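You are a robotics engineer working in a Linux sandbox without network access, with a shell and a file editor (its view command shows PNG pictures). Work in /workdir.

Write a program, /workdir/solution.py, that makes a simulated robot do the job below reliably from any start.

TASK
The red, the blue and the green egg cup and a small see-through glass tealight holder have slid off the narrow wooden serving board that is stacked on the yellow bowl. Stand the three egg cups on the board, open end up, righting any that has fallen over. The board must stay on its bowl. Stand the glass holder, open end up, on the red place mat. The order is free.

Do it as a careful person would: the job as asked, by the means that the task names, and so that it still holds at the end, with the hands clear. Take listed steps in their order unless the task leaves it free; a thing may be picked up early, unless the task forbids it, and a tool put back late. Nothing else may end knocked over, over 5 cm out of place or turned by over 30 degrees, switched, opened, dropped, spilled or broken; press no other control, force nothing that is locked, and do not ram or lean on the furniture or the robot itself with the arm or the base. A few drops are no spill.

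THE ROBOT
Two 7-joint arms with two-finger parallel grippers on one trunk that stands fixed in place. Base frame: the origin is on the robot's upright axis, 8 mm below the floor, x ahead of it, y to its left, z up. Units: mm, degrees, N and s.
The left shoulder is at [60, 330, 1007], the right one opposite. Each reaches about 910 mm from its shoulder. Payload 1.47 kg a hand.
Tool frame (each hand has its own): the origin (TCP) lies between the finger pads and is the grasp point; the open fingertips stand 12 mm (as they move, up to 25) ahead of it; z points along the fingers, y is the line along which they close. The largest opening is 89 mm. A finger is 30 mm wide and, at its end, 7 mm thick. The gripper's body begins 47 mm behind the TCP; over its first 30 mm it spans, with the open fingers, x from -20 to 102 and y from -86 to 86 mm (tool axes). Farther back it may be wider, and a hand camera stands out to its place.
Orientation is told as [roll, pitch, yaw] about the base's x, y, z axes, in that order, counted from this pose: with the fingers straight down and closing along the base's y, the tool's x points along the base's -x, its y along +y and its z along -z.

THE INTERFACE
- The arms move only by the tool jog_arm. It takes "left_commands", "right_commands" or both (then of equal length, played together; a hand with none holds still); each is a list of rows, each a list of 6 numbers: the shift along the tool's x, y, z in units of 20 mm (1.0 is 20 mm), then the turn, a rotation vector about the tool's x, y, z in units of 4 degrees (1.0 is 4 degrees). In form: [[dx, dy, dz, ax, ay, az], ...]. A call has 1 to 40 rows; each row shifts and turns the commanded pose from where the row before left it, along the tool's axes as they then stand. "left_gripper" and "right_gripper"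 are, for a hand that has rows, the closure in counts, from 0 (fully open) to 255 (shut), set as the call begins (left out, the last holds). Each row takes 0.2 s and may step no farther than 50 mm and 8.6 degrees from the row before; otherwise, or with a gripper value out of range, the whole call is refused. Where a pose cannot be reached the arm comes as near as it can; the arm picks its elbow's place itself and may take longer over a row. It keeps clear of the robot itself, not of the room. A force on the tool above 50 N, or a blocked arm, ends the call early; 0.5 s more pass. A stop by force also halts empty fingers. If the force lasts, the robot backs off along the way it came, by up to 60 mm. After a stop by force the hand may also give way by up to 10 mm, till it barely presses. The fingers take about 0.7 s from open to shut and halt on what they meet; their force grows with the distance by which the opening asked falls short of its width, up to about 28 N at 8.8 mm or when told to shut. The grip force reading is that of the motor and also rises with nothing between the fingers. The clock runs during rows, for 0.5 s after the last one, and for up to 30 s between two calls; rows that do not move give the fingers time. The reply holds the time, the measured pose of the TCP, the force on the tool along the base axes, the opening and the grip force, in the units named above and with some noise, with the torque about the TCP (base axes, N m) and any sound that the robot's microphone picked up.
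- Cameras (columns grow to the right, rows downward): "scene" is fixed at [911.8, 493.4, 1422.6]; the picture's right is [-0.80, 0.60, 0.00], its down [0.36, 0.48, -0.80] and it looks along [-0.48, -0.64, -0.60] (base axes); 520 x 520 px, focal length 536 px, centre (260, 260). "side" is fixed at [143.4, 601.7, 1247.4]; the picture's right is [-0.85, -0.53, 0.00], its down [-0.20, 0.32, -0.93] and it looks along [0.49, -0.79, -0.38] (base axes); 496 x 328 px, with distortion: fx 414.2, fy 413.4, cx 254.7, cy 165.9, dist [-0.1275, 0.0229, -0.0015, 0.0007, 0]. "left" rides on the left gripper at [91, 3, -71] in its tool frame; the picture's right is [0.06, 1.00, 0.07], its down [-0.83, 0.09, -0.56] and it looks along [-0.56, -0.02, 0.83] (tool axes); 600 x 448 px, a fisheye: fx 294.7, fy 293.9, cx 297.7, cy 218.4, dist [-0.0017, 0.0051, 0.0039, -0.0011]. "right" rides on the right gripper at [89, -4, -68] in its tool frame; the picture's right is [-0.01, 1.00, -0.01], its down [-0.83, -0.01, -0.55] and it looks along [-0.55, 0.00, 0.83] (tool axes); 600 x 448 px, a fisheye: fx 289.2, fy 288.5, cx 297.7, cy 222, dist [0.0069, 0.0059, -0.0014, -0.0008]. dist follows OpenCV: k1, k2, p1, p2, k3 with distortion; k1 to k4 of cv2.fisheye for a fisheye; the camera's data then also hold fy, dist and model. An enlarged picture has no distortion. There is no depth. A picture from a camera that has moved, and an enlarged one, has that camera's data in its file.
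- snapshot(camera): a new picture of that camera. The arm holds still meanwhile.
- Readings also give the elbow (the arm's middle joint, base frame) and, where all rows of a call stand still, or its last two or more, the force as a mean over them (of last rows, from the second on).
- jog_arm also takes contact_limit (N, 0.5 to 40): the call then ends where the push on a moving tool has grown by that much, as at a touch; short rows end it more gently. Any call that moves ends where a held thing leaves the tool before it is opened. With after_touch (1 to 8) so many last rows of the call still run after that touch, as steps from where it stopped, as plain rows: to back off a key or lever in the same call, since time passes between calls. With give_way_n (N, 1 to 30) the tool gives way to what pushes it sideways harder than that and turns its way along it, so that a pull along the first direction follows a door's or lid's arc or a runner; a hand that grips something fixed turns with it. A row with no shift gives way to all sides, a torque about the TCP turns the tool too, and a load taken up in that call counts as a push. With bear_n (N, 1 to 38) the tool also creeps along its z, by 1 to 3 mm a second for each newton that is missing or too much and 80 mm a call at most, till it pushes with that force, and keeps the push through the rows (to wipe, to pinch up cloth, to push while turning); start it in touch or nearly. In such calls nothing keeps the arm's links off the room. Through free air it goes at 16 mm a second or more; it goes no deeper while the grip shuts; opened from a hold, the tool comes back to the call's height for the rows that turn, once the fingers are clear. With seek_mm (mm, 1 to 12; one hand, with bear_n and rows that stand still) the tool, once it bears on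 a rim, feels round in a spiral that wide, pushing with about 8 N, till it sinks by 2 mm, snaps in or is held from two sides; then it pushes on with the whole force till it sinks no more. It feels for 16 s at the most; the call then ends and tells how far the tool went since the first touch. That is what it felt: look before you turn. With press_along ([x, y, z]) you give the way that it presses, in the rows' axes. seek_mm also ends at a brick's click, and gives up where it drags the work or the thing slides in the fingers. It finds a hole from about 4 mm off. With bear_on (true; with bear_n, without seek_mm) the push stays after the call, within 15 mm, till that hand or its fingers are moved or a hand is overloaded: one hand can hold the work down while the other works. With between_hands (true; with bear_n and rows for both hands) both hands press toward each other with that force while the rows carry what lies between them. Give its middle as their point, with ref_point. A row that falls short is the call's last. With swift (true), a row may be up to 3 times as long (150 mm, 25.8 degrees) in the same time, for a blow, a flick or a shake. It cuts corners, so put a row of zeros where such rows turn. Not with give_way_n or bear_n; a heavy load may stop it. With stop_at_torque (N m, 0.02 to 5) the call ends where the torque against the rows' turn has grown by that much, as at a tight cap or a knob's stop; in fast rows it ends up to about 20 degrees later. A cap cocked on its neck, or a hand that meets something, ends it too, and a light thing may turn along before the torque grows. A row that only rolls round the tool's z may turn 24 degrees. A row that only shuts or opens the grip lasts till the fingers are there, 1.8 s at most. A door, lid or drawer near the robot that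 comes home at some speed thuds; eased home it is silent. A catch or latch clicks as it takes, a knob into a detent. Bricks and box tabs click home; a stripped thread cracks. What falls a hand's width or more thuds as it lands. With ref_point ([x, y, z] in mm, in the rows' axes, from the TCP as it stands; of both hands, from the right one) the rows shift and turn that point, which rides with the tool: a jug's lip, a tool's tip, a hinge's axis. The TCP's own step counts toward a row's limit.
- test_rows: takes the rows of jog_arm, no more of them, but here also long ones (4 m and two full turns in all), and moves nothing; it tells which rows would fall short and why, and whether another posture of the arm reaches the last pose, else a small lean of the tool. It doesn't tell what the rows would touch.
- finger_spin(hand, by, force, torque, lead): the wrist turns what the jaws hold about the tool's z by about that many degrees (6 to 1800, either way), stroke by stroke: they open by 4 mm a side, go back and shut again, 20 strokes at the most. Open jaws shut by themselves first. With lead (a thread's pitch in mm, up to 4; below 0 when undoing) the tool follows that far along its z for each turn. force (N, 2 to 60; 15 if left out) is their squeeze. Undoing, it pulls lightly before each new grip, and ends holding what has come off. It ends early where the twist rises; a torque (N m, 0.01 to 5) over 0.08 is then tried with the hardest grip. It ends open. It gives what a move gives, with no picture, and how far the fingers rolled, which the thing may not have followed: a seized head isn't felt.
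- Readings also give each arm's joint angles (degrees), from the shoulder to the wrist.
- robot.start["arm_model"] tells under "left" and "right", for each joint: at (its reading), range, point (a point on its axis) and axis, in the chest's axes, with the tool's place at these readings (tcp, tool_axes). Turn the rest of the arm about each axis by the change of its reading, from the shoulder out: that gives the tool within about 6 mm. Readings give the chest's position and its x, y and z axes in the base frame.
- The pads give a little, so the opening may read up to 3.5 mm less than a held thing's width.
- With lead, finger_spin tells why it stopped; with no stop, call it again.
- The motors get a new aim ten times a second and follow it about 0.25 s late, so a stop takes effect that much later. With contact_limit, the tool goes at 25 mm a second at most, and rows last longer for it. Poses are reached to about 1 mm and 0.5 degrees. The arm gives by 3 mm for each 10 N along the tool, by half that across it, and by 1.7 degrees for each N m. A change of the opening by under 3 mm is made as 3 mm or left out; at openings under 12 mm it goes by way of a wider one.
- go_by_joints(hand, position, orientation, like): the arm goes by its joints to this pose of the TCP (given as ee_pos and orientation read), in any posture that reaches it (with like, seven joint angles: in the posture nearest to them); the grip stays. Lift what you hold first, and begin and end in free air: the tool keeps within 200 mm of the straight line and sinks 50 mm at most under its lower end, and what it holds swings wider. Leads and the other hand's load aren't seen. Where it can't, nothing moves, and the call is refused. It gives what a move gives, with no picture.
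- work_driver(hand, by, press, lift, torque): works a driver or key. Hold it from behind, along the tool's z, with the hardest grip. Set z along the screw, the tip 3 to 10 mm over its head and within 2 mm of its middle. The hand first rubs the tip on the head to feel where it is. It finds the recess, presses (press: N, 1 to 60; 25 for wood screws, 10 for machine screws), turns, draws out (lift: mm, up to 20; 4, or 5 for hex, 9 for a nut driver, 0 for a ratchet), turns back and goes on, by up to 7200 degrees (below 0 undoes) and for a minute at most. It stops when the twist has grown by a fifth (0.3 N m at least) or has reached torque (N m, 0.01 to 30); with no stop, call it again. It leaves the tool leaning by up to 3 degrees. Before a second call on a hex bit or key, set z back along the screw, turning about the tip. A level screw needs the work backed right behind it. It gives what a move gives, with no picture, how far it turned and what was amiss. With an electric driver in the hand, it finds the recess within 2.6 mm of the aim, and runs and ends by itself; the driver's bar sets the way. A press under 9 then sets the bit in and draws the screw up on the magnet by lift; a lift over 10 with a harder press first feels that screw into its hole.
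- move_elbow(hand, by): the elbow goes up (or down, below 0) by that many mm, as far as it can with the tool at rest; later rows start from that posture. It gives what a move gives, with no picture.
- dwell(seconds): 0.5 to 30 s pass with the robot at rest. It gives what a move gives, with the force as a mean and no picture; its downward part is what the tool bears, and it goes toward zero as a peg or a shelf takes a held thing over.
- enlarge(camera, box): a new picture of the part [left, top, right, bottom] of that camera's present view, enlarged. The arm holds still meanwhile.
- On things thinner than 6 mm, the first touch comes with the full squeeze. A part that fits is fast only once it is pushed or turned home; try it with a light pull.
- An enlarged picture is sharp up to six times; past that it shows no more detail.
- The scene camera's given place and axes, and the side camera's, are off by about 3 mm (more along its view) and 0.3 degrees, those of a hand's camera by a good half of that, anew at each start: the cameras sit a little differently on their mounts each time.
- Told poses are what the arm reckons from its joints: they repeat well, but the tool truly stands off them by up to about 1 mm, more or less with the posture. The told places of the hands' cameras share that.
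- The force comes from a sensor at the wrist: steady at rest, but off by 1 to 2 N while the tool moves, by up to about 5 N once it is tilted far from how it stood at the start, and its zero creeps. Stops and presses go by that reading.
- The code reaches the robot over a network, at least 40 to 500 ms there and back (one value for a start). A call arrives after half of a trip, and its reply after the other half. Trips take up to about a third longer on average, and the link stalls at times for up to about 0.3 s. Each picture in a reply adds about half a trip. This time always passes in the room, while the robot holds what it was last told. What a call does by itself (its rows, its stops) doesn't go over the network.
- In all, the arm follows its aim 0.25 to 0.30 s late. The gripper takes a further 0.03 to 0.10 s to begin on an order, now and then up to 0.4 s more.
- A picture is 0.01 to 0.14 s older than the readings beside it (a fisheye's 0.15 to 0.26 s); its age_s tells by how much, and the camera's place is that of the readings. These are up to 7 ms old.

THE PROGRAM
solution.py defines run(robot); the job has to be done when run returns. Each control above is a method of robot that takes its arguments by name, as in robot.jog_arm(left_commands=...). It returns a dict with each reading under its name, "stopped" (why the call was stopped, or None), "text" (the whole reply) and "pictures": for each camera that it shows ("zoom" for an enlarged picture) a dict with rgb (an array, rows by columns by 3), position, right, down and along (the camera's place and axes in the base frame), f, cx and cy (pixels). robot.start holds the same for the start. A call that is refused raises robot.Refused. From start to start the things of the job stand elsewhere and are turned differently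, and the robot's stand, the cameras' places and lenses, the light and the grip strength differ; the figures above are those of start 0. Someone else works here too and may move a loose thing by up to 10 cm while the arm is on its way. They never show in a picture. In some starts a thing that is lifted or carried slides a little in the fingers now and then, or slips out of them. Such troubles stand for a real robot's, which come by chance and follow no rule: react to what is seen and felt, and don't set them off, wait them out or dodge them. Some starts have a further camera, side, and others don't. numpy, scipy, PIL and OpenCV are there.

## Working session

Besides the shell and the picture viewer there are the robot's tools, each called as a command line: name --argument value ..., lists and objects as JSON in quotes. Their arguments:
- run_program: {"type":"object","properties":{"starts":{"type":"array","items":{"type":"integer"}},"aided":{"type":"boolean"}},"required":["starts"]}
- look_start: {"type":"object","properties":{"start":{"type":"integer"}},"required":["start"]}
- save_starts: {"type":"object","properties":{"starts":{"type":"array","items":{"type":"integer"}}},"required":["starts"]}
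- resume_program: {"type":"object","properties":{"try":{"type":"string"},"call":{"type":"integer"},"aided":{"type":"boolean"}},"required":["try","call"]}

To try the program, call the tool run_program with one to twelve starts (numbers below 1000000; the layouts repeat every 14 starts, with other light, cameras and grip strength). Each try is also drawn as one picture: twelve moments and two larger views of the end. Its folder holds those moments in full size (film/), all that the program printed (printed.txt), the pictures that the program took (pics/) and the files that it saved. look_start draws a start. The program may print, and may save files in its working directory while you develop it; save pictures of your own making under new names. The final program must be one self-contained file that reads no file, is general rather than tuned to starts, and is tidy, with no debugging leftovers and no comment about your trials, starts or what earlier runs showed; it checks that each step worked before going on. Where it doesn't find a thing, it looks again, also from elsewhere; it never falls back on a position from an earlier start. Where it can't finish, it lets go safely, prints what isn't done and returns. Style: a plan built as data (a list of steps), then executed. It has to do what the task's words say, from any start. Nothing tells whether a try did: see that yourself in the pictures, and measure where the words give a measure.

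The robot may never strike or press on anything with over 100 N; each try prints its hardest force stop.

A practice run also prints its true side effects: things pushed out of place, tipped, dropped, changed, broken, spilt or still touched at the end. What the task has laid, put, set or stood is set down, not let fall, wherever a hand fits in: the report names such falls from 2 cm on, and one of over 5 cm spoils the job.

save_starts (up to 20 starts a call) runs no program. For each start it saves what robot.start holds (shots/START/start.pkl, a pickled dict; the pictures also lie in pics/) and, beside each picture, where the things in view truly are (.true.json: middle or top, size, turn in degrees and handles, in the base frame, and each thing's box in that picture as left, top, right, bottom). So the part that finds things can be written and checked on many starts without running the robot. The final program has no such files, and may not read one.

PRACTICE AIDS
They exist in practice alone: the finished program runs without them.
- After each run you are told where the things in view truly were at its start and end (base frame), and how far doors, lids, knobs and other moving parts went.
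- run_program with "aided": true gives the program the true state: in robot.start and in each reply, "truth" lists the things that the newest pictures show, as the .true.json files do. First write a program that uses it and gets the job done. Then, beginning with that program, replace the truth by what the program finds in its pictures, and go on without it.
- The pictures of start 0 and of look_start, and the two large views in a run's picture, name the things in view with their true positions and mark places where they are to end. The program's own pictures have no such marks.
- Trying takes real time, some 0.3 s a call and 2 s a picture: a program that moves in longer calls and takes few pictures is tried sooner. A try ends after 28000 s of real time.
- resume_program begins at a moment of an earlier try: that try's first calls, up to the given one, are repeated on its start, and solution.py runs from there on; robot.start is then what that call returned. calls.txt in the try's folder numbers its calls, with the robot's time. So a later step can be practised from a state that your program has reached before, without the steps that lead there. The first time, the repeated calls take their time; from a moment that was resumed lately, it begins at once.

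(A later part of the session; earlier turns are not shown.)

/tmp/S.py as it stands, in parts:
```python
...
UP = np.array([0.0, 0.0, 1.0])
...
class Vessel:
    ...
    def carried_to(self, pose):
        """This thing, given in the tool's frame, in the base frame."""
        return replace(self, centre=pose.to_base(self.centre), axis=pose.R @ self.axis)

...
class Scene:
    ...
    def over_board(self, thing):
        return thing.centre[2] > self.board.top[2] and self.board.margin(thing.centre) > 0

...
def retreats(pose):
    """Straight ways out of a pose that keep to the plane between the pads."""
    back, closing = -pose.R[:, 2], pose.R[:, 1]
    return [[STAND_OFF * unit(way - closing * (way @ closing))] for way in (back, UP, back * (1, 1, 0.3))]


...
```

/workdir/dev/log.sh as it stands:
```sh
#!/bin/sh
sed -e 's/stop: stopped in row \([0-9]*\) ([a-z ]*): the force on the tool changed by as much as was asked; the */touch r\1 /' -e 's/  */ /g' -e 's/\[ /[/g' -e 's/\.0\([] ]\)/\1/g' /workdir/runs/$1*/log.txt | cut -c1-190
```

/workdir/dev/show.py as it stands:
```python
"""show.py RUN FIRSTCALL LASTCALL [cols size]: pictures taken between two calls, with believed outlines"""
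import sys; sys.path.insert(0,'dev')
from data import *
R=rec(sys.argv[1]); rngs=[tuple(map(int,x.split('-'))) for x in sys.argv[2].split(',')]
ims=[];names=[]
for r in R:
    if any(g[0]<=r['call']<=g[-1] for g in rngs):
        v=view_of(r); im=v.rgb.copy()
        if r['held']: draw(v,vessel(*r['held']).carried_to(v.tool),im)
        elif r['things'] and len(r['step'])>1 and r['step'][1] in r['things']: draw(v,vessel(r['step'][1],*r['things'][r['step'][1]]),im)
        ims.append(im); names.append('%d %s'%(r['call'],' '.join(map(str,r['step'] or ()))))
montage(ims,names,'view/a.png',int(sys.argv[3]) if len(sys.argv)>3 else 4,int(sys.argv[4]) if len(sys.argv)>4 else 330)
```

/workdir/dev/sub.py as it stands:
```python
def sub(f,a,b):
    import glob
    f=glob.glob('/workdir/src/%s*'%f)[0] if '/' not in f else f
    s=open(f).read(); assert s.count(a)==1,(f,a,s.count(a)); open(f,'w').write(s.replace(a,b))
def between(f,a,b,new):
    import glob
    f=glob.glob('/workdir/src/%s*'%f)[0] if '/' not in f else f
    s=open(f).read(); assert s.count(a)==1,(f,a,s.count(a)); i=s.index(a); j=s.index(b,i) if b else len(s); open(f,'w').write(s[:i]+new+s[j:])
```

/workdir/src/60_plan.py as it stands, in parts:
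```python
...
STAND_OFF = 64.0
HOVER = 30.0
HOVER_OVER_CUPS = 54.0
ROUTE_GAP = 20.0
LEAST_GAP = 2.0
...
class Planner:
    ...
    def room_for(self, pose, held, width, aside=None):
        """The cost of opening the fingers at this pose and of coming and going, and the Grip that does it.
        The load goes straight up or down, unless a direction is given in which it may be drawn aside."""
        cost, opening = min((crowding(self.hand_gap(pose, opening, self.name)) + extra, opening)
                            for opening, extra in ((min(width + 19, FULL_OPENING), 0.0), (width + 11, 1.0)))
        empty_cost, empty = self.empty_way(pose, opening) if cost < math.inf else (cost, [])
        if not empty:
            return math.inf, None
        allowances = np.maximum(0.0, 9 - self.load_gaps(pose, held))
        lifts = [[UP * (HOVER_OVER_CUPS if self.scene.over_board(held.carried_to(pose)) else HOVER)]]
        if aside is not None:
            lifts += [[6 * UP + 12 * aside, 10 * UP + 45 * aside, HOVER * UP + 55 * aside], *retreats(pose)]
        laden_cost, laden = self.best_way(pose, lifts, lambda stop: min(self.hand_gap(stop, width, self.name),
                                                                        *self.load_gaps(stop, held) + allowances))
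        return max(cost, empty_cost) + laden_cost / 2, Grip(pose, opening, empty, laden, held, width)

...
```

run_program --starts '[436,444,445,446,448,450,454,459,460,464]' --aided true

```text
start 436: the program ran to its end; ended at 373 s after 129 calls; force stops 0; side effects: none; picture: runs/019_start436/film.png
truly, at the start (base frame, mm): egg cup middle [486.0, 148.0, 762.0], turned 68.0 degrees; serving board middle [635.0, 13.0, 824.0], turned -87.0 degrees; egg cup middle [449.0, 538.0, 762.0], turned 127.0 degrees; egg cup middle [667.0, 233.0, 761.0], turned 104.0 degrees; tealight holder middle [518.0, -132.0, 769.0], turned -87.0 degrees; place mat middle [679.0, -394.0, 741.0], its own corners [[486.0, -192.0, 741.0], [541.0, -636.0, 741.0], [872.0, -595.0, 741.0], [816.0, -151.0, 741.0]], 100% lying open; enamel bowl middle [630.0, 17.0, 781.0], turned -87.0 degrees
truly, at the end (base frame, mm): egg cup middle [635.0, 18.0, 849.0], turned 57.0 degrees; serving board middle [635.0, 13.0, 824.0], turned -87.0 degrees; egg cup middle [640.0, -36.0, 849.0], turned -5.0 degrees; egg cup middle [633.0, 74.0, 849.0], turned -168.0 degrees; tealight holder middle [659.0, -396.0, 770.0], turned -113.0 degrees; place mat middle [679.0, -394.0, 741.0], its own corners [[486.0, -192.0, 741.0], [541.0, -636.0, 741.0], [872.0, -595.0, 741.0], [816.0, -151.0, 741.0]], 100% lying open; lighter button middle [684.0, 420.0, 766.0], slid to -0.0 (shut 0.0, open 5.0); gas lighter middle [705.0, 389.0, 751.0], turned -55.0 degrees
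truly, parts that move: coffee mill crank turns from 0 (shut) to 360 (open) degrees: -0 at the start, -0 to -0 on the way, -0 at the end; coffee mill drawer slides from 0 (shut) to 85 (open) mm: 0 at the start, 0 to 0 on the way, 0 at the end; lighter button slides from 0 (shut) to 5 (open) mm: -0 at the start, -0 to -0 on the way, -0 at the end; kitchen scale tare button slides from 0 (shut) to 2 (open) mm: -0 at the start, -0 to -0 on the way, -0 at the end

start 444: the program ran to its end; ended at 338 s after 135 calls; force stops 0; side effects: none; picture: runs/019_start444/film.png
truly, at the start (base frame, mm): egg cup middle [668.0, 362.0, 780.0], turned 76.0 degrees; serving board middle [684.0, -34.0, 843.0], turned -91.0 degrees; egg cup middle [573.0, 211.0, 780.0], turned 55.0 degrees; egg cup middle [707.0, 152.0, 778.0], turned -8.0 degrees; tealight holder middle [562.0, -185.0, 788.0], turned -105.0 degrees; place mat middle [695.0, -463.0, 760.0], its own corners [[525.0, -242.0, 760.0], [533.0, -689.0, 760.0], [866.0, -683.0, 760.0], [858.0, -236.0, 760.0]], 100% lying open
truly, at the end (base frame, mm): egg cup middle [684.0, 21.0, 866.0], turned -9.0 degrees; serving board middle [684.0, -34.0, 843.0], turned -91.0 degrees; egg cup middle [683.0, -36.0, 866.0], turned 36.0 degrees; egg cup middle [681.0, -92.0, 866.0], turned -130.0 degrees; tealight holder middle [679.0, -445.0, 789.0], turned -128.0 degrees; place mat middle [695.0, -463.0, 760.0], its own corners [[525.0, -242.0, 760.0], [533.0, -689.0, 760.0], [866.0, -683.0, 760.0], [858.0, -236.0, 760.0]], 100% lying open; lighter button middle [771.0, 414.0, 784.0], slid to -0.0 (shut 0.0, open 5.0); gas lighter middle [797.0, 387.0, 770.0], turned -45.0 degrees
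truly, parts that move: coffee mill crank turns from 0 (shut) to 360 (open) degrees: -0 at the start, -0 to -0 on the way, -0 at the end; coffee mill drawer slides from 0 (shut) to 85 (open) mm: 0 at the start, 0 to 0 on the way, 0 at the end; lighter button slides from 0 (shut) to 5 (open) mm: -0 at the start, -0 to -0 on the way, -0 at the end; kitchen scale tare button slides from 0 (shut) to 2 (open) mm: -0 at the start, -0 to -0 on the way, -0 at the end

start 445: the program ran to its end; ended at 439 s after 180 calls; force stops 0; side effects: none; picture: runs/019_start445/film.png
truly, at the start (base frame, mm): egg cup middle [541.0, 294.0, 779.0], turned 116.0 degrees; serving board middle [677.0, 12.0, 842.0], turned 90.0 degrees; egg cup middle [538.0, 145.0, 779.0], turned -164.0 degrees; egg cup middle [645.0, 112.0, 778.0], turned 131.0 degrees; tealight holder middle [566.0, -132.0, 788.0], turned -90.0 degrees; place mat middle [693.0, -416.0, 759.0], its own corners [[519.0, -198.0, 760.0], [534.0, -645.0, 760.0], [867.0, -633.0, 760.0], [852.0, -186.0, 760.0]], 100% lying open; enamel bowl middle [674.0, 14.0, 799.0], turned -89.0 degrees
truly, at the end (base frame, mm): egg cup middle [678.0, -41.0, 866.0], turned 83.0 degrees; serving board middle [677.0, 12.0, 842.0], turned 90.0 degrees; egg cup middle [678.0, 13.0, 866.0], turned 127.0 degrees; egg cup middle [678.0, 70.0, 866.0], turned 164.0 degrees; tealight holder middle [670.0, -408.0, 789.0], turned -124.0 degrees; place mat middle [693.0, -416.0, 759.0], its own corners [[519.0, -198.0, 760.0], [534.0, -645.0, 760.0], [867.0, -633.0, 760.0], [852.0, -186.0, 760.0]], 100% lying open; gas lighter middle [782.0, 333.0, 770.0], turned -47.0 degrees; lighter button middle [756.0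, 361.0, 784.0], slid to -0.0 (shut 0.0, open 5.0)
truly, parts that move: coffee mill crank turns from 0 (shut) to 360 (open) degrees: -0 at the start, -0 to -0 on the way, -0 at the end; coffee mill drawer slides from 0 (shut) to 85 (open) mm: 0 at the start, 0 to 0 on the way, 0 at the end; lighter button slides from 0 (shut) to 5 (open) mm: -0 at the start, -0 to -0 on the way, -0 at the end; kitchen scale tare button slides from 0 (shut) to 2 (open) mm: -0 at the start, -0 to -0 on the way, -0 at the end
Setback: the green one is not in the fingers.

start 446: the program ran to its end; ended at 394 s after 150 calls; force stops 0; side effects: none; picture: runs/019_start446/film.png
truly, at the start (base frame, mm): egg cup middle [603.0, 423.0, 778.0], turned 136.0 degrees; serving board middle [601.0, -28.0, 841.0], turned -100.0 degrees; egg cup middle [484.0, 247.0, 778.0], turned 31.0 degrees; egg cup middle [618.0, 69.0, 778.0], turned 77.0 degrees; tealight holder middle [457.0, -41.0, 786.0], turned 168.0 degrees; place mat middle [623.0, -436.0, 758.0], its own corners [[447.0, -220.0, 758.0], [467.0, -667.0, 758.0], [800.0, -651.0, 758.0], [780.0, -205.0, 758.0]], 100% lying open; enamel bowl middle [596.0, -31.0, 797.0], turned -99.0 degrees
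truly, at the end (base frame, mm): egg cup middle [601.0, -29.0, 865.0], turned 27.0 degrees; serving board middle [601.0, -28.0, 841.0], turned -100.0 degrees; egg cup middle [591.0, -84.0, 865.0], turned -5.0 degrees; egg cup middle [611.0, 27.0, 865.0], turned 133.0 degrees; tealight holder middle [631.0, -462.0, 787.0], turned 119.0 degrees; place mat middle [623.0, -436.0, 758.0], its own corners [[447.0, -220.0, 758.0], [467.0, -667.0, 758.0], [800.0, -651.0, 758.0], [780.0, -205.0, 758.0]], 100% lying open; lighter button middle [758.0, 371.0, 782.0], slid to -0.0 (shut 0.0, open 5.0)
truly, parts that move: coffee mill crank turns from 0 (shut) to 360 (open) degrees: -0 at the start, -0 to -0 on the way, -0 at the end; coffee mill drawer slides from 0 (shut) to 85 (open) mm: 0 at the start, 0 to 0 on the way, 0 at the end; lighter button slides from 0 (shut) to 5 (open) mm: -0 at the start, -0 to -0 on the way, -0 at the end; kitchen scale tare button slides from 0 (shut) to 2 (open) mm: -0 at the start, -0 to -0 on the way, -0 at the end

start 448: the program ran to its end; ended at 377 s after 150 calls; force stops 0; side effects: none; picture: runs/019_start448/film.png
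truly, at the start (base frame, mm): egg cup middle [666.0, 156.0, 778.0], turned 135.0 degrees; serving board middle [643.0, -43.0, 841.0], turned 101.0 degrees; egg cup middle [552.0, 132.0, 778.0], turned 146.0 degrees; egg cup middle [724.0, 39.0, 777.0], turned 51.0 degrees; tealight holder middle [536.0, -168.0, 787.0], turned -99.0 degrees; place mat middle [658.0, -461.0, 759.0], its own corners [[495.0, -235.0, 759.0], [488.0, -682.0, 759.0], [821.0, -687.0, 759.0], [828.0, -240.0, 759.0]], 100% lying open; enamel bowl middle [645.0, -44.0, 798.0], turned -82.0 degrees
truly, at the end (base frame, mm): egg cup middle [643.0, -39.0, 865.0], turned 150.0 degrees; serving board middle [643.0, -43.0, 841.0], turned 101.0 degrees; egg cup middle [652.0, -90.0, 865.0], turned 138.0 degrees; egg cup middle [630.0, 17.0, 865.0], turned 49.0 degrees; tealight holder middle [643.0, -474.0, 788.0], turned -132.0 degrees; place mat middle [658.0, -461.0, 759.0], its own corners [[495.0, -235.0, 759.0], [488.0, -682.0, 759.0], [821.0, -687.0, 759.0], [828.0, -240.0, 759.0]], 100% lying open
truly, parts that move: coffee mill crank turns from 0 (shut) to 360 (open) degrees: -0 at the start, -0 to -0 on the way, -0 at the end; coffee mill drawer slides from 0 (shut) to 85 (open) mm: 0 at the start, 0 to 0 on the way, 0 at the end; lighter button slides from 0 (shut) to 5 (open) mm: -0 at the start, -0 to -0 on the way, -0 at the end

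start 450: the program ran to its end; ended at 325 s after 129 calls; force stops 0; side effects: none; picture: runs/019_start450/film.png
truly, at the start (base frame, mm): egg cup middle [486.0, 148.0, 762.0], turned 68.0 degrees; serving board middle [635.0, 13.0, 824.0], turned -87.0 degrees; egg cup middle [449.0, 539.0, 762.0], turned 127.0 degrees; egg cup middle [666.0, 234.0, 761.0], turned 104.0 degrees; tealight holder middle [518.0, -132.0, 769.0], turned -87.0 degrees; place mat middle [679.0, -393.0, 741.0], its own corners [[486.0, -192.0, 741.0], [542.0, -636.0, 741.0], [872.0, -594.0, 741.0], [816.0, -151.0, 741.0]], 100% lying open; enamel bowl middle [630.0, 17.0, 781.0], turned -87.0 degrees; lighter button middle [683.0, 420.0, 766.0], slid to -0.0 (shut 0.0, open 5.0); gas lighter middle [705.0, 389.0, 751.0], turned -55.0 degrees
truly, at the end (base frame, mm): egg cup middle [637.0, 17.0, 849.0], turned 56.0 degrees; serving board middle [635.0, 13.0, 824.0], turned -87.0 degrees; egg cup middle [639.0, -37.0, 849.0], turned -4.0 degrees; egg cup middle [634.0, 68.0, 849.0], turned -170.0 degrees; tealight holder middle [659.0, -385.0, 770.0], turned -113.0 degrees; place mat middle [679.0, -393.0, 741.0], its own corners [[486.0, -192.0, 741.0], [542.0, -636.0, 741.0], [872.0, -594.0, 741.0], [816.0, -151.0, 741.0]], 100% lying open; lighter button middle [683.0, 420.0, 766.0], slid to -0.0 (shut 0.0, open 5.0); gas lighter middle [705.0, 389.0, 751.0], turned -55.0 degrees
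truly, parts that move: lighter button slides from 0 (shut) to 5 (open) mm: -0 at the start, -0 to -0 on the way, -0 at the end; coffee mill crank turns from 0 (shut) to 360 (open) degrees: -0 at the start, -0 to -0 on the way, -0 at the end; coffee mill drawer slides from 0 (shut) to 85 (open) mm: 0 at the start, 0 to 0 on the way, 0 at the end; kitchen scale tare button slides from 0 (shut) to 2 (open) mm: -0 at the start, -0 to -0 on the way, -0 at the end

start 454: the program ran to its end; ended at 397 s after 159 calls; force stops 0; side effects: none; picture: runs/019_start454/film.png
truly, at the start (base frame, mm): egg cup middle [528.0, 309.0, 762.0], turned -102.0 degrees; serving board middle [668.0, 63.0, 825.0], turned 68.0 degrees; egg cup middle [687.0, 428.0, 762.0], turned -67.0 degrees; egg cup middle [656.0, 408.0, 769.0], turned -121.0 degrees; tealight holder middle [573.0, -78.0, 770.0], turned -86.0 degrees; place mat middle [733.0, -347.0, 742.0], its own corners [[541.0, -145.0, 742.0], [595.0, -589.0, 742.0], [925.0, -549.0, 742.0], [872.0, -105.0, 742.0]], 100% lying open; enamel bowl middle [672.0, 65.0, 781.0], turned -86.0 degrees
truly, at the end (base frame, mm): egg cup middle [649.0, 17.0, 848.0], turned -125.0 degrees; serving board middle [668.0, 63.0, 825.0], turned 68.0 degrees; egg cup middle [690.0, 118.0, 848.0], turned -78.0 degrees; egg cup middle [667.0, 67.0, 848.0], turned -150.0 degrees; tealight holder middle [714.0, -346.0, 771.0], turned -176.0 degrees; place mat middle [733.0, -347.0, 742.0], its own corners [[541.0, -145.0, 742.0], [595.0, -589.0, 742.0], [925.0, -549.0, 742.0], [872.0, -105.0, 742.0]], 100% lying open; lighter button middle [726.0, 481.0, 766.0], slid to -0.0 (shut 0.0, open 5.0); gas lighter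 middle [744.0, 448.0, 752.0], turned -61.0 degrees
truly, parts that move: coffee mill crank turns from 0 (shut) to 360 (open) degrees: -0 at the start, -0 to -0 on the way, -0 at the end; coffee mill drawer slides from 0 (shut) to 85 (open) mm: 0 at the start, 0 to 0 on the way, 0 at the end; lighter button slides from 0 (shut) to 5 (open) mm: -0 at the start, -0 to -0 on the way, -0 at the end
Setback: the red one is not in the fingers.

start 459: the program ran to its end; ended at 433 s after 176 calls; force stops 0; side effects: none; picture: runs/019_start459/film.png
truly, at the start (base frame, mm): egg cup middle [541.0, 294.0, 779.0], turned 116.0 degrees; serving board middle [677.0, 12.0, 842.0], turned 90.0 degrees; egg cup middle [538.0, 145.0, 779.0], turned -164.0 degrees; egg cup middle [645.0, 112.0, 778.0], turned 131.0 degrees; tealight holder middle [566.0, -132.0, 788.0], turned -90.0 degrees; place mat middle [693.0, -416.0, 759.0], its own corners [[519.0, -198.0, 760.0], [534.0, -645.0, 760.0], [867.0, -633.0, 760.0], [852.0, -186.0, 760.0]], 100% lying open; enamel bowl middle [674.0, 14.0, 799.0], turned -89.0 degrees
truly, at the end (base frame, mm): egg cup middle [676.0, -36.0, 866.0], turned 83.0 degrees; serving board middle [677.0, 12.0, 842.0], turned 90.0 degrees; egg cup middle [677.0, 72.0, 866.0], turned -161.0 degrees; egg cup middle [678.0, 17.0, 866.0], turned -146.0 degrees; tealight holder middle [667.0, -407.0, 788.0], turned -115.0 degrees; place mat middle [693.0, -416.0, 759.0], its own corners [[519.0, -198.0, 760.0], [534.0, -645.0, 760.0], [867.0, -633.0, 760.0], [852.0, -186.0, 760.0]], 100% lying open; gas lighter middle [782.0, 333.0, 770.0], turned -47.0 degrees; lighter button middle [756.0, 361.0, 784.0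], slid to -0.0 (shut 0.0, open 5.0)
truly, parts that move: coffee mill crank turns from 0 (shut) to 360 (open) degrees: -0 at the start, -0 to -0 on the way, -0 at the end; coffee mill drawer slides from 0 (shut) to 85 (open) mm: 0 at the start, 0 to 0 on the way, 0 at the end; lighter button slides from 0 (shut) to 5 (open) mm: -0 at the start, -0 to -0 on the way, -0 at the end; kitchen scale tare button slides from 0 (shut) to 2 (open) mm: -0 at the start, -0 to -0 on the way, -0 at the end
Setback: the red one is not where it was expected.

start 460: the program ran to its end; ended at 387 s after 150 calls; force stops 0; side effects: none; picture: runs/019_start460/film.png
truly, at the start (base frame, mm): egg cup middle [603.0, 423.0, 778.0], turned 136.0 degrees; serving board middle [601.0, -28.0, 841.0], turned -100.0 degrees; egg cup middle [484.0, 247.0, 778.0], turned 31.0 degrees; egg cup middle [618.0, 69.0, 778.0], turned 77.0 degrees; tealight holder middle [457.0, -41.0, 786.0], turned 168.0 degrees; place mat middle [624.0, -436.0, 758.0], its own corners [[447.0, -220.0, 758.0], [468.0, -667.0, 758.0], [800.0, -651.0, 758.0], [780.0, -205.0, 758.0]], 100% lying open; enamel bowl middle [596.0, -31.0, 797.0], turned -99.0 degrees; coffee mill crank middle [790.0, 53.0, 941.0], turned to -0.0 degrees (shut 0.0, open 360.0)
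truly, at the end (base frame, mm): egg cup middle [599.0, -27.0, 865.0], turned 28.0 degrees; serving board middle [601.0, -28.0, 841.0], turned -100.0 degrees; egg cup middle [593.0, -80.0, 865.0], turned 2.0 degrees; egg cup middle [608.0, 29.0, 865.0], turned 134.0 degrees; tealight holder middle [622.0, -462.0, 787.0], turned 119.0 degrees; place mat middle [624.0, -436.0, 758.0], its own corners [[447.0, -220.0, 758.0], [468.0, -667.0, 758.0], [800.0, -651.0, 758.0], [780.0, -205.0, 758.0]], 100% lying open; lighter button middle [758.0, 371.0, 782.0], slid to -0.0 (shut 0.0, open 5.0)
truly, parts that move: coffee mill crank turns from 0 (shut) to 360 (open) degrees: -0 at the start, -0 to -0 on the way, -0 at the end; coffee mill drawer slides from 0 (shut) to 85 (open) mm: 0 at the start, 0 to 0 on the way, 0 at the end; lighter button slides from 0 (shut) to 5 (open) mm: -0 at the start, -0 to -0 on the way, -0 at the end; kitchen scale tare button slides from 0 (shut) to 2 (open) mm: -0 at the start, -0 to -0 on the way, -0 at the end

start 464: the program ran to its end; ended at 427 s after 185 calls; force stops 0; side effects: place mat was pushed out of place; picture: runs/019_start464/film.png
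truly, at the start (base frame, mm): egg cup middle [486.0, 148.0, 762.0], turned 68.0 degrees; serving board middle [635.0, 13.0, 824.0], turned -87.0 degrees; egg cup middle [449.0, 539.0, 762.0], turned 127.0 degrees; egg cup middle [666.0, 234.0, 761.0], turned 104.0 degrees; tealight holder middle [518.0, -132.0, 769.0], turned -87.0 degrees; place mat middle [679.0, -393.0, 741.0], its own corners [[486.0, -192.0, 741.0], [542.0, -636.0, 741.0], [872.0, -594.0, 741.0], [816.0, -151.0, 741.0]], 100% lying open; enamel bowl middle [630.0, 17.0, 781.0], turned -87.0 degrees; lighter button middle [683.0, 420.0, 766.0], slid to -0.0 (shut 0.0, open 5.0)
truly, at the end (base frame, mm): egg cup middle [639.0, -40.0, 849.0], turned 0.0 degrees; serving board middle [635.0, 13.0, 824.0], turned -87.0 degrees; egg cup middle [634.0, 14.0, 849.0], turned 85.0 degrees; egg cup middle [632.0, 73.0, 849.0], turned 175.0 degrees; tealight holder middle [732.0, -534.0, 770.0], turned -124.0 degrees; place mat middle [751.0, -547.0, 742.0], its own corners [[562.0, -397.0, 741.0], [641.0, -774.0, 741.0], [963.0, -691.0, 741.0], [820.0, -306.0, 741.0]], 87% lying open; lighter button middle [683.0, 420.0, 766.0], slid to -0.0 (shut 0.0, open 5.0); gas lighter middle [705.0, 389.0, 751.0], turned -55.0 degrees
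truly, parts that move: lighter button slides from 0 (shut) to 5 (open) mm: -0 at the start, -0 to -0 on the way, -0 at the end; coffee mill crank turns from 0 (shut) to 360 (open) degrees: -0 at the start, -0 to -0 on the way, -0 at the end; coffee mill drawer slides from 0 (shut) to 85 (open) mm: 0 at the start, 0 to 0 on the way, 0 at the end; kitchen scale tare button slides from 0 (shut) to 2 (open) mm: -0 at the start, -0 to -0 on the way, -0 at the end
Setback: the glass one finds no footing.
Setback: the glass one finds no footing.
```

```bash
cd /workdir; dev/log.sh 019_start464 | head -50 | cut -c1-190; python3 dev/moves.py 019; sed -n 36,70p runs/019_start464/calls.txt | tr '\n' ';'
```

```text
#0 t0 survey
 table 740.3 board [636.7 11.8 826.9] 92.9 | red [671 231 761] 86 | blue [452 534 766] 18 | green [488 146 761] 0 | glass [520 -133 769] 0 cpu24
#18 t30 feel_table
 #23 touch r14 [570.3, 345.1, 765.2] [0.1, -0.4, 0.9] 0.0
 table 740.9 [740]
#24 t68 inspect glass
 at [518.3 -132.8 769.9] tilt0 err [0.3 -0.8 0.9] tilt 0
#31 t84 pick glass
 p[518.3 -132.8 775.9] h60 t0 r0 w68+19 held[0 0 6] [0 0 -1] gap14.1 top99 cpu0
 at [518.2 -131.3 769.9] tilt0 err [0.2 0.7 0.9] tilt 0
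 gripped 65.7 [-0.6, -0.7, 1.4] [7.7, 23.7, 15.9, 121.6, -10.4, 36.2, -29.5]
 opening 65.2
#37 t101 put glass
 p[660 -402 777.4] h33 t0 r0 w68+19 held[0 0 6] [0 0 -1] gap95.9 top67 cpu0
 #40 touch r3 [660.2, -402.0, 807.7] [-0.2, 0.9, 1.2] 64.8
 p[660 -402 777.4] h33 t0 r0 w68+19 held[0 0 6] [0 0 -1] gap95.9 top67 cpu0
 #44 touch r3 [660.1, -401.7, 807.7] [0.1, 0.0, -1.6] 64.8
 p[660 -402 777.4] h33 t0 r0 w68+19 held[0 0 6] [0 0 -1] gap95.9 top67 cpu0
 #48 touch r2 [660.2, -401.6, 807.7] [0.1, 0.0, -1.8] 64.8
 SETBACK the glass one finds no footing [660.6 -401.7 808] 64.8 [-10.7, 36.1, 4.7, 93.5, -3.6, 50.4, -37.6]
#49 t117 put glass
 p[645 -360 775.9] h33 t0 r0 w68+19 held[0 0 6] [0 0 -1] gap93.3 top67 cpu0
 #52 touch r3 [645.3, -360.0, 807.8] [0.2, -0.2, -1.5] 64.8
 p[645 -360 775.9] h33 t0 r0 w68+19 held[0 0 6] [0 0 -1] gap93.3 top67 cpu0
 #56 touch r3 [645.4, -360.1, 807.8] [0.5, -0.5, -1.1] 64.8
 p[645 -360 775.9] h33 t0 r0 w68+19 held[0 0 6] [0 0 -1] gap93.3 top67 cpu0
 #60 touch r3 [645.2, -360.1, 807.8] [0.1, -0.4, -0.7] 64.8
 SETBACK the glass one finds no footing [645.7 -360.2 808] 64.8 [-7.5, 32.9, 5.3, 99.0, -3.9, 48.2, -32.9]
 #62 touch r3 [645.8, -360.2, 807.8] [0.1, -0.3, -1.8] 64.8
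 release dz 31.9
#64 t136 survey
 table 740.9 board [636.6 12.3 827.5] 92.6 | red [671 231 761] 86 | blue [452 535 766] 16 | green [488 146 762] 0 | glass [645 -364 770] 0 cpu19
#81 t162 inspect glass
 at [645.2 -362.1 769.9] tilt0 err [1.2 -1.1 0.9] tilt 0
#87 t192 pick glass
 p[645 -362.1 776.3] h-0 t20 r0 w68+19 held[-2 0 6] [0.3 0 -0.9] gap30.6 top95 cpu0
 at [645.3 -362.3 769.9] tilt0 err [1.3 -1.3 0.9] tilt 0
 gripped 65.7 [2.1, 0.7, 1.5] [-2.9, 29.1, 0.1, 120.3, 4.8, 10.3, -7.5]
 opening 65.7
#93 t209 put glass
 p[731.8 -534 777.8] h-12 t20 r0 w68+19 held[-2 0 6] [0.3 0 -0.9] gap64 top67 cpu0
 #97 touch r18 [732.2, -533.8, 777.9] [1.1, -0.3, -1.2] 65.7
 release dz 0.1
 at [734 -534.1 771.4] tilt0 err [2 -0.1 1.4] tilt 0
#100 t225 inspect blue
 at [449.4 538.1 762.6] tilt0 err [0.4 -0.9 0.6] tilt 0
#107 t235 pick blue
 p[449.4 538.1 778.6] h80 t0 r0 w45+19 held[0 0 16] [0 0 -1] gap27.1 top102 cpu1
 at [449.1 538.8 762.6] tilt0 err [0.1 -0.2 0.6] tilt 0
 gripped 44.4 [0.5, -0.2, 1.1] [20.3, 21.0, -47.2, 133.7, 26.9, 34.6, 32.3]
019_start445 #54-61 ('survey',) egg cup [541.0, 294.0, 779.0] 0 -> [621.0, 301.0, 779.0] 0 80
019_start454 #54-61 ('survey',) egg cup [687.0, 428.0, 762.0] 0 -> [708.0, 437.0, 762.0] 0 23
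019_start454 #54-61 ('survey',) egg cup [656.0, 408.0, 769.0] 37 -> [673.0, 393.0, 762.0] 0 24
019_start459 #116-119 ('pick', 'red') egg cup [630.0, 287.0, 778.0] 84 -> [698.0, 269.0, 778.0] 86 70
019_start464 #34-67 ('survey',) tealight holder [518.0, -132.0, 769.0] 0 -> [644.0, -361.0, 769.0] 0 261
019_start464 #34-67 ('survey',) place mat [679.0, -393.0, 741.0] None -> [751.0, -547.0, 742.0] None 170
36 98.3 s jog_arm;37 100.6 s jog_arm;38 100.9 s test_rows;39 105.2 s jog_arm;40 106.4 s jog_arm;41 107.7 s jog_arm;42 108.0 s test_rows;43 109.7 s jog_arm;44 110.9 s jog_arm;45 112.2 s jog_arm;46 112.5 s test_rows;47 114.2 s jog_arm;48 115.3 s jog_arm;49 116.7 s jog_arm;50 116.9 s test_rows;51 119.0 s jog_arm;52 120.3 s jog_arm;53 121.6 s jog_arm;54 121.8 s test_rows;55 123.5 s jog_arm;56 124.8 s jog_arm;57 126.1 s jog_arm;58 126.4 s test_rows;59 128.1 s jog_arm;60 129.3 s jog_arm;61 130.6 s jog_arm;62 131.8 s jog_arm;63 133.7 s jog_arm;64 136.4 s jog_arm;65 139.9 s jog_arm;66 142.9 s jog_arm;67 143.0 s snapshot;68 145.5 s jog_arm;69 145.6 s snapshot;70 148.2 s jog_arm;
```

View /workdir/runs/019_start464/film.png

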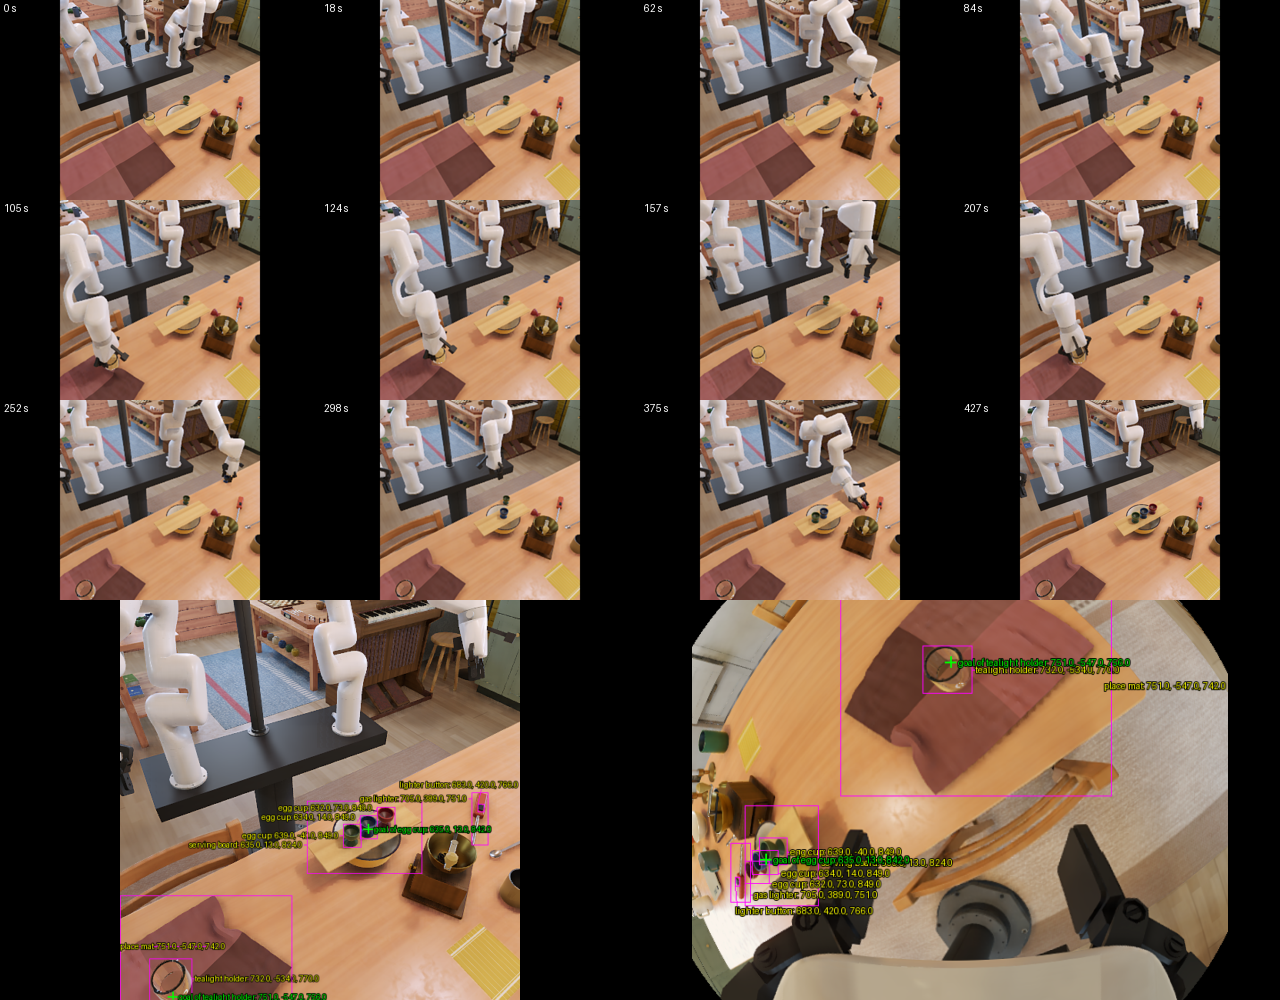

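```bash
cd /workdir && PYTHONPATH=dev python3 - <<'EOF'
from sub import *
sub('60','''HOVER = 30.0
HOVER_OVER_CUPS = 54.0
''','''LIFT = 30.0
HOVER = 54.0  # clears a standing cup, and keeps a load that slides down the pads off the table
''')
sub('60','''        lifts = [[UP * (HOVER_OVER_CUPS if self.scene.over_board(held.carried_to(pose)) else HOVER)]]
        if aside is not None:
            lifts += [[6 * UP + 12 * aside, 10 * UP + 45 * aside, HOVER * UP + 55 * aside], *retreats(pose)]
''','''        lifts = [[HOVER * UP]] if aside is None else [
            [LIFT * UP], [6 * UP + 12 * aside, 10 * UP + 45 * aside, LIFT * UP + 55 * aside], *retreats(pose)]
''')
EOF
for r in 008_start6 013_start62 017_start426 018_start440 019_start454; do echo $r; dev/log.sh $r | grep -A6 -m1 "pick red" | cut -c1-150; done; python3 dev/show.py 019_start454 46-54 3 500
```

```text
008_start6
#52 t119 pick red
 p[634.5 417.8 790.8] h-10 t52 r12 w44+19 held[-2 0 34] [0.3 0 -0.9] gap10.7 top89 cpu3
 at [658 406.3 768.9] tilt37 err [2 -1.7 -0.1] tilt 37
 opening 40.0
#58 t136 put red
 load [-2.7 0 36.5] [0.3 0 -0.9] tilt36 err [2 -2.4 -2] tilt 36
 p[643.1 24.1 883.7] h-67 t18 r0 w44+19 held[-2.7 0 36.5] [0.3 0 -0.9] gap25 top173 cpu0
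013_start62
#52 t152 pick red
 p[637.5 409.5 794.7] h-18 t40 r-12 w43+19 held[0 0 34] [0 -0 -1] gap10.4 top102 cpu4
 at [660.4 409.5 769.2] tilt37 err [4.4 1.5 0.2] tilt 37
 gripped 43.5 [-0.7, 0.5, -0.8] [125.0, -39.2, -139.1, 114.7, -132.1, 7.0, 82.5]
 opening 43.5
#58 t175 put red
 load [-1.3 0 33.5] [0 0 -1] tilt39 err [2.9 3.5 0.4] tilt 36
017_start426
#51 t135 pick red
 p[635.8 410.5 794.8] h-19 t40 r-12 w43+19 held[0 0 34] [0 -0 -1] gap3.4 top102 cpu2
 at [658.5 409.8 769.3] tilt36 err [2.5 1.8 0.3] tilt 37
 gripped 29.5 [0.8, -0.9, -0.4] [-35.2, 32.5, 28.7, 133.6, 10.6, -23.8, -46.1]
 SETBACK the red one is not in the fingers [635.5 410.3 795] 29.5 [-35.2, 32.5, 28.7, 133.6, 10.6, -23.8, -46.1]
 gripped 62.6 [0.5, -0.9, -0.5] [-35.2, 32.5, 28.8, 133.6, 10.6, -23.8, -46.1]
 release dz 0.2
018_start440
#51 t135 pick red
 p[637.2 417.4 794.9] h-10 t40 r12 w43+19 held[0 0 34] [0.1 0 -1] gap8.9 top101 cpu2
 at [657.8 406.6 769.5] tilt37 err [1.8 -1.4 0.5] tilt 37
 gripped 40 [0.2, 0.6, -0.5] [-18.0, 27.4, 6.2, 118.1, 86.0, 23.4, -102.1]
 opening 40.0
#57 t155 put red
 load [-0.4 0 37] [0.1 0 -1] tilt36 err [1.8 -1.7 -1.9] tilt 35
019_start454
#51 t139 pick red
 p[634.8 410 794.4] h-37 t40 r-24 w44+19 held[0 0 34] [0 -0 -1] gap5 top97 cpu2
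 at [659.5 409.6 770.6] tilt37 err [3.5 1.6 1.6] tilt 37
 gripped 30.8 [-0.2, 0.1, -0.5] [-45.7, 38.6, 40.1, 134.4, 13.3, -30.6, -72.6]
 SETBACK the red one is not in the fingers [635.5 409.8 794.3] 30.8 [-45.7, 38.6, 40.1, 134.4, 13.3, -30.6, -72.6]
 gripped 63.6 [-0.4, 0.5, -0.5] [-45.7, 38.6, 40.1, 134.4, 13.3, -30.6, -72.6]
 release dz -0.1
```

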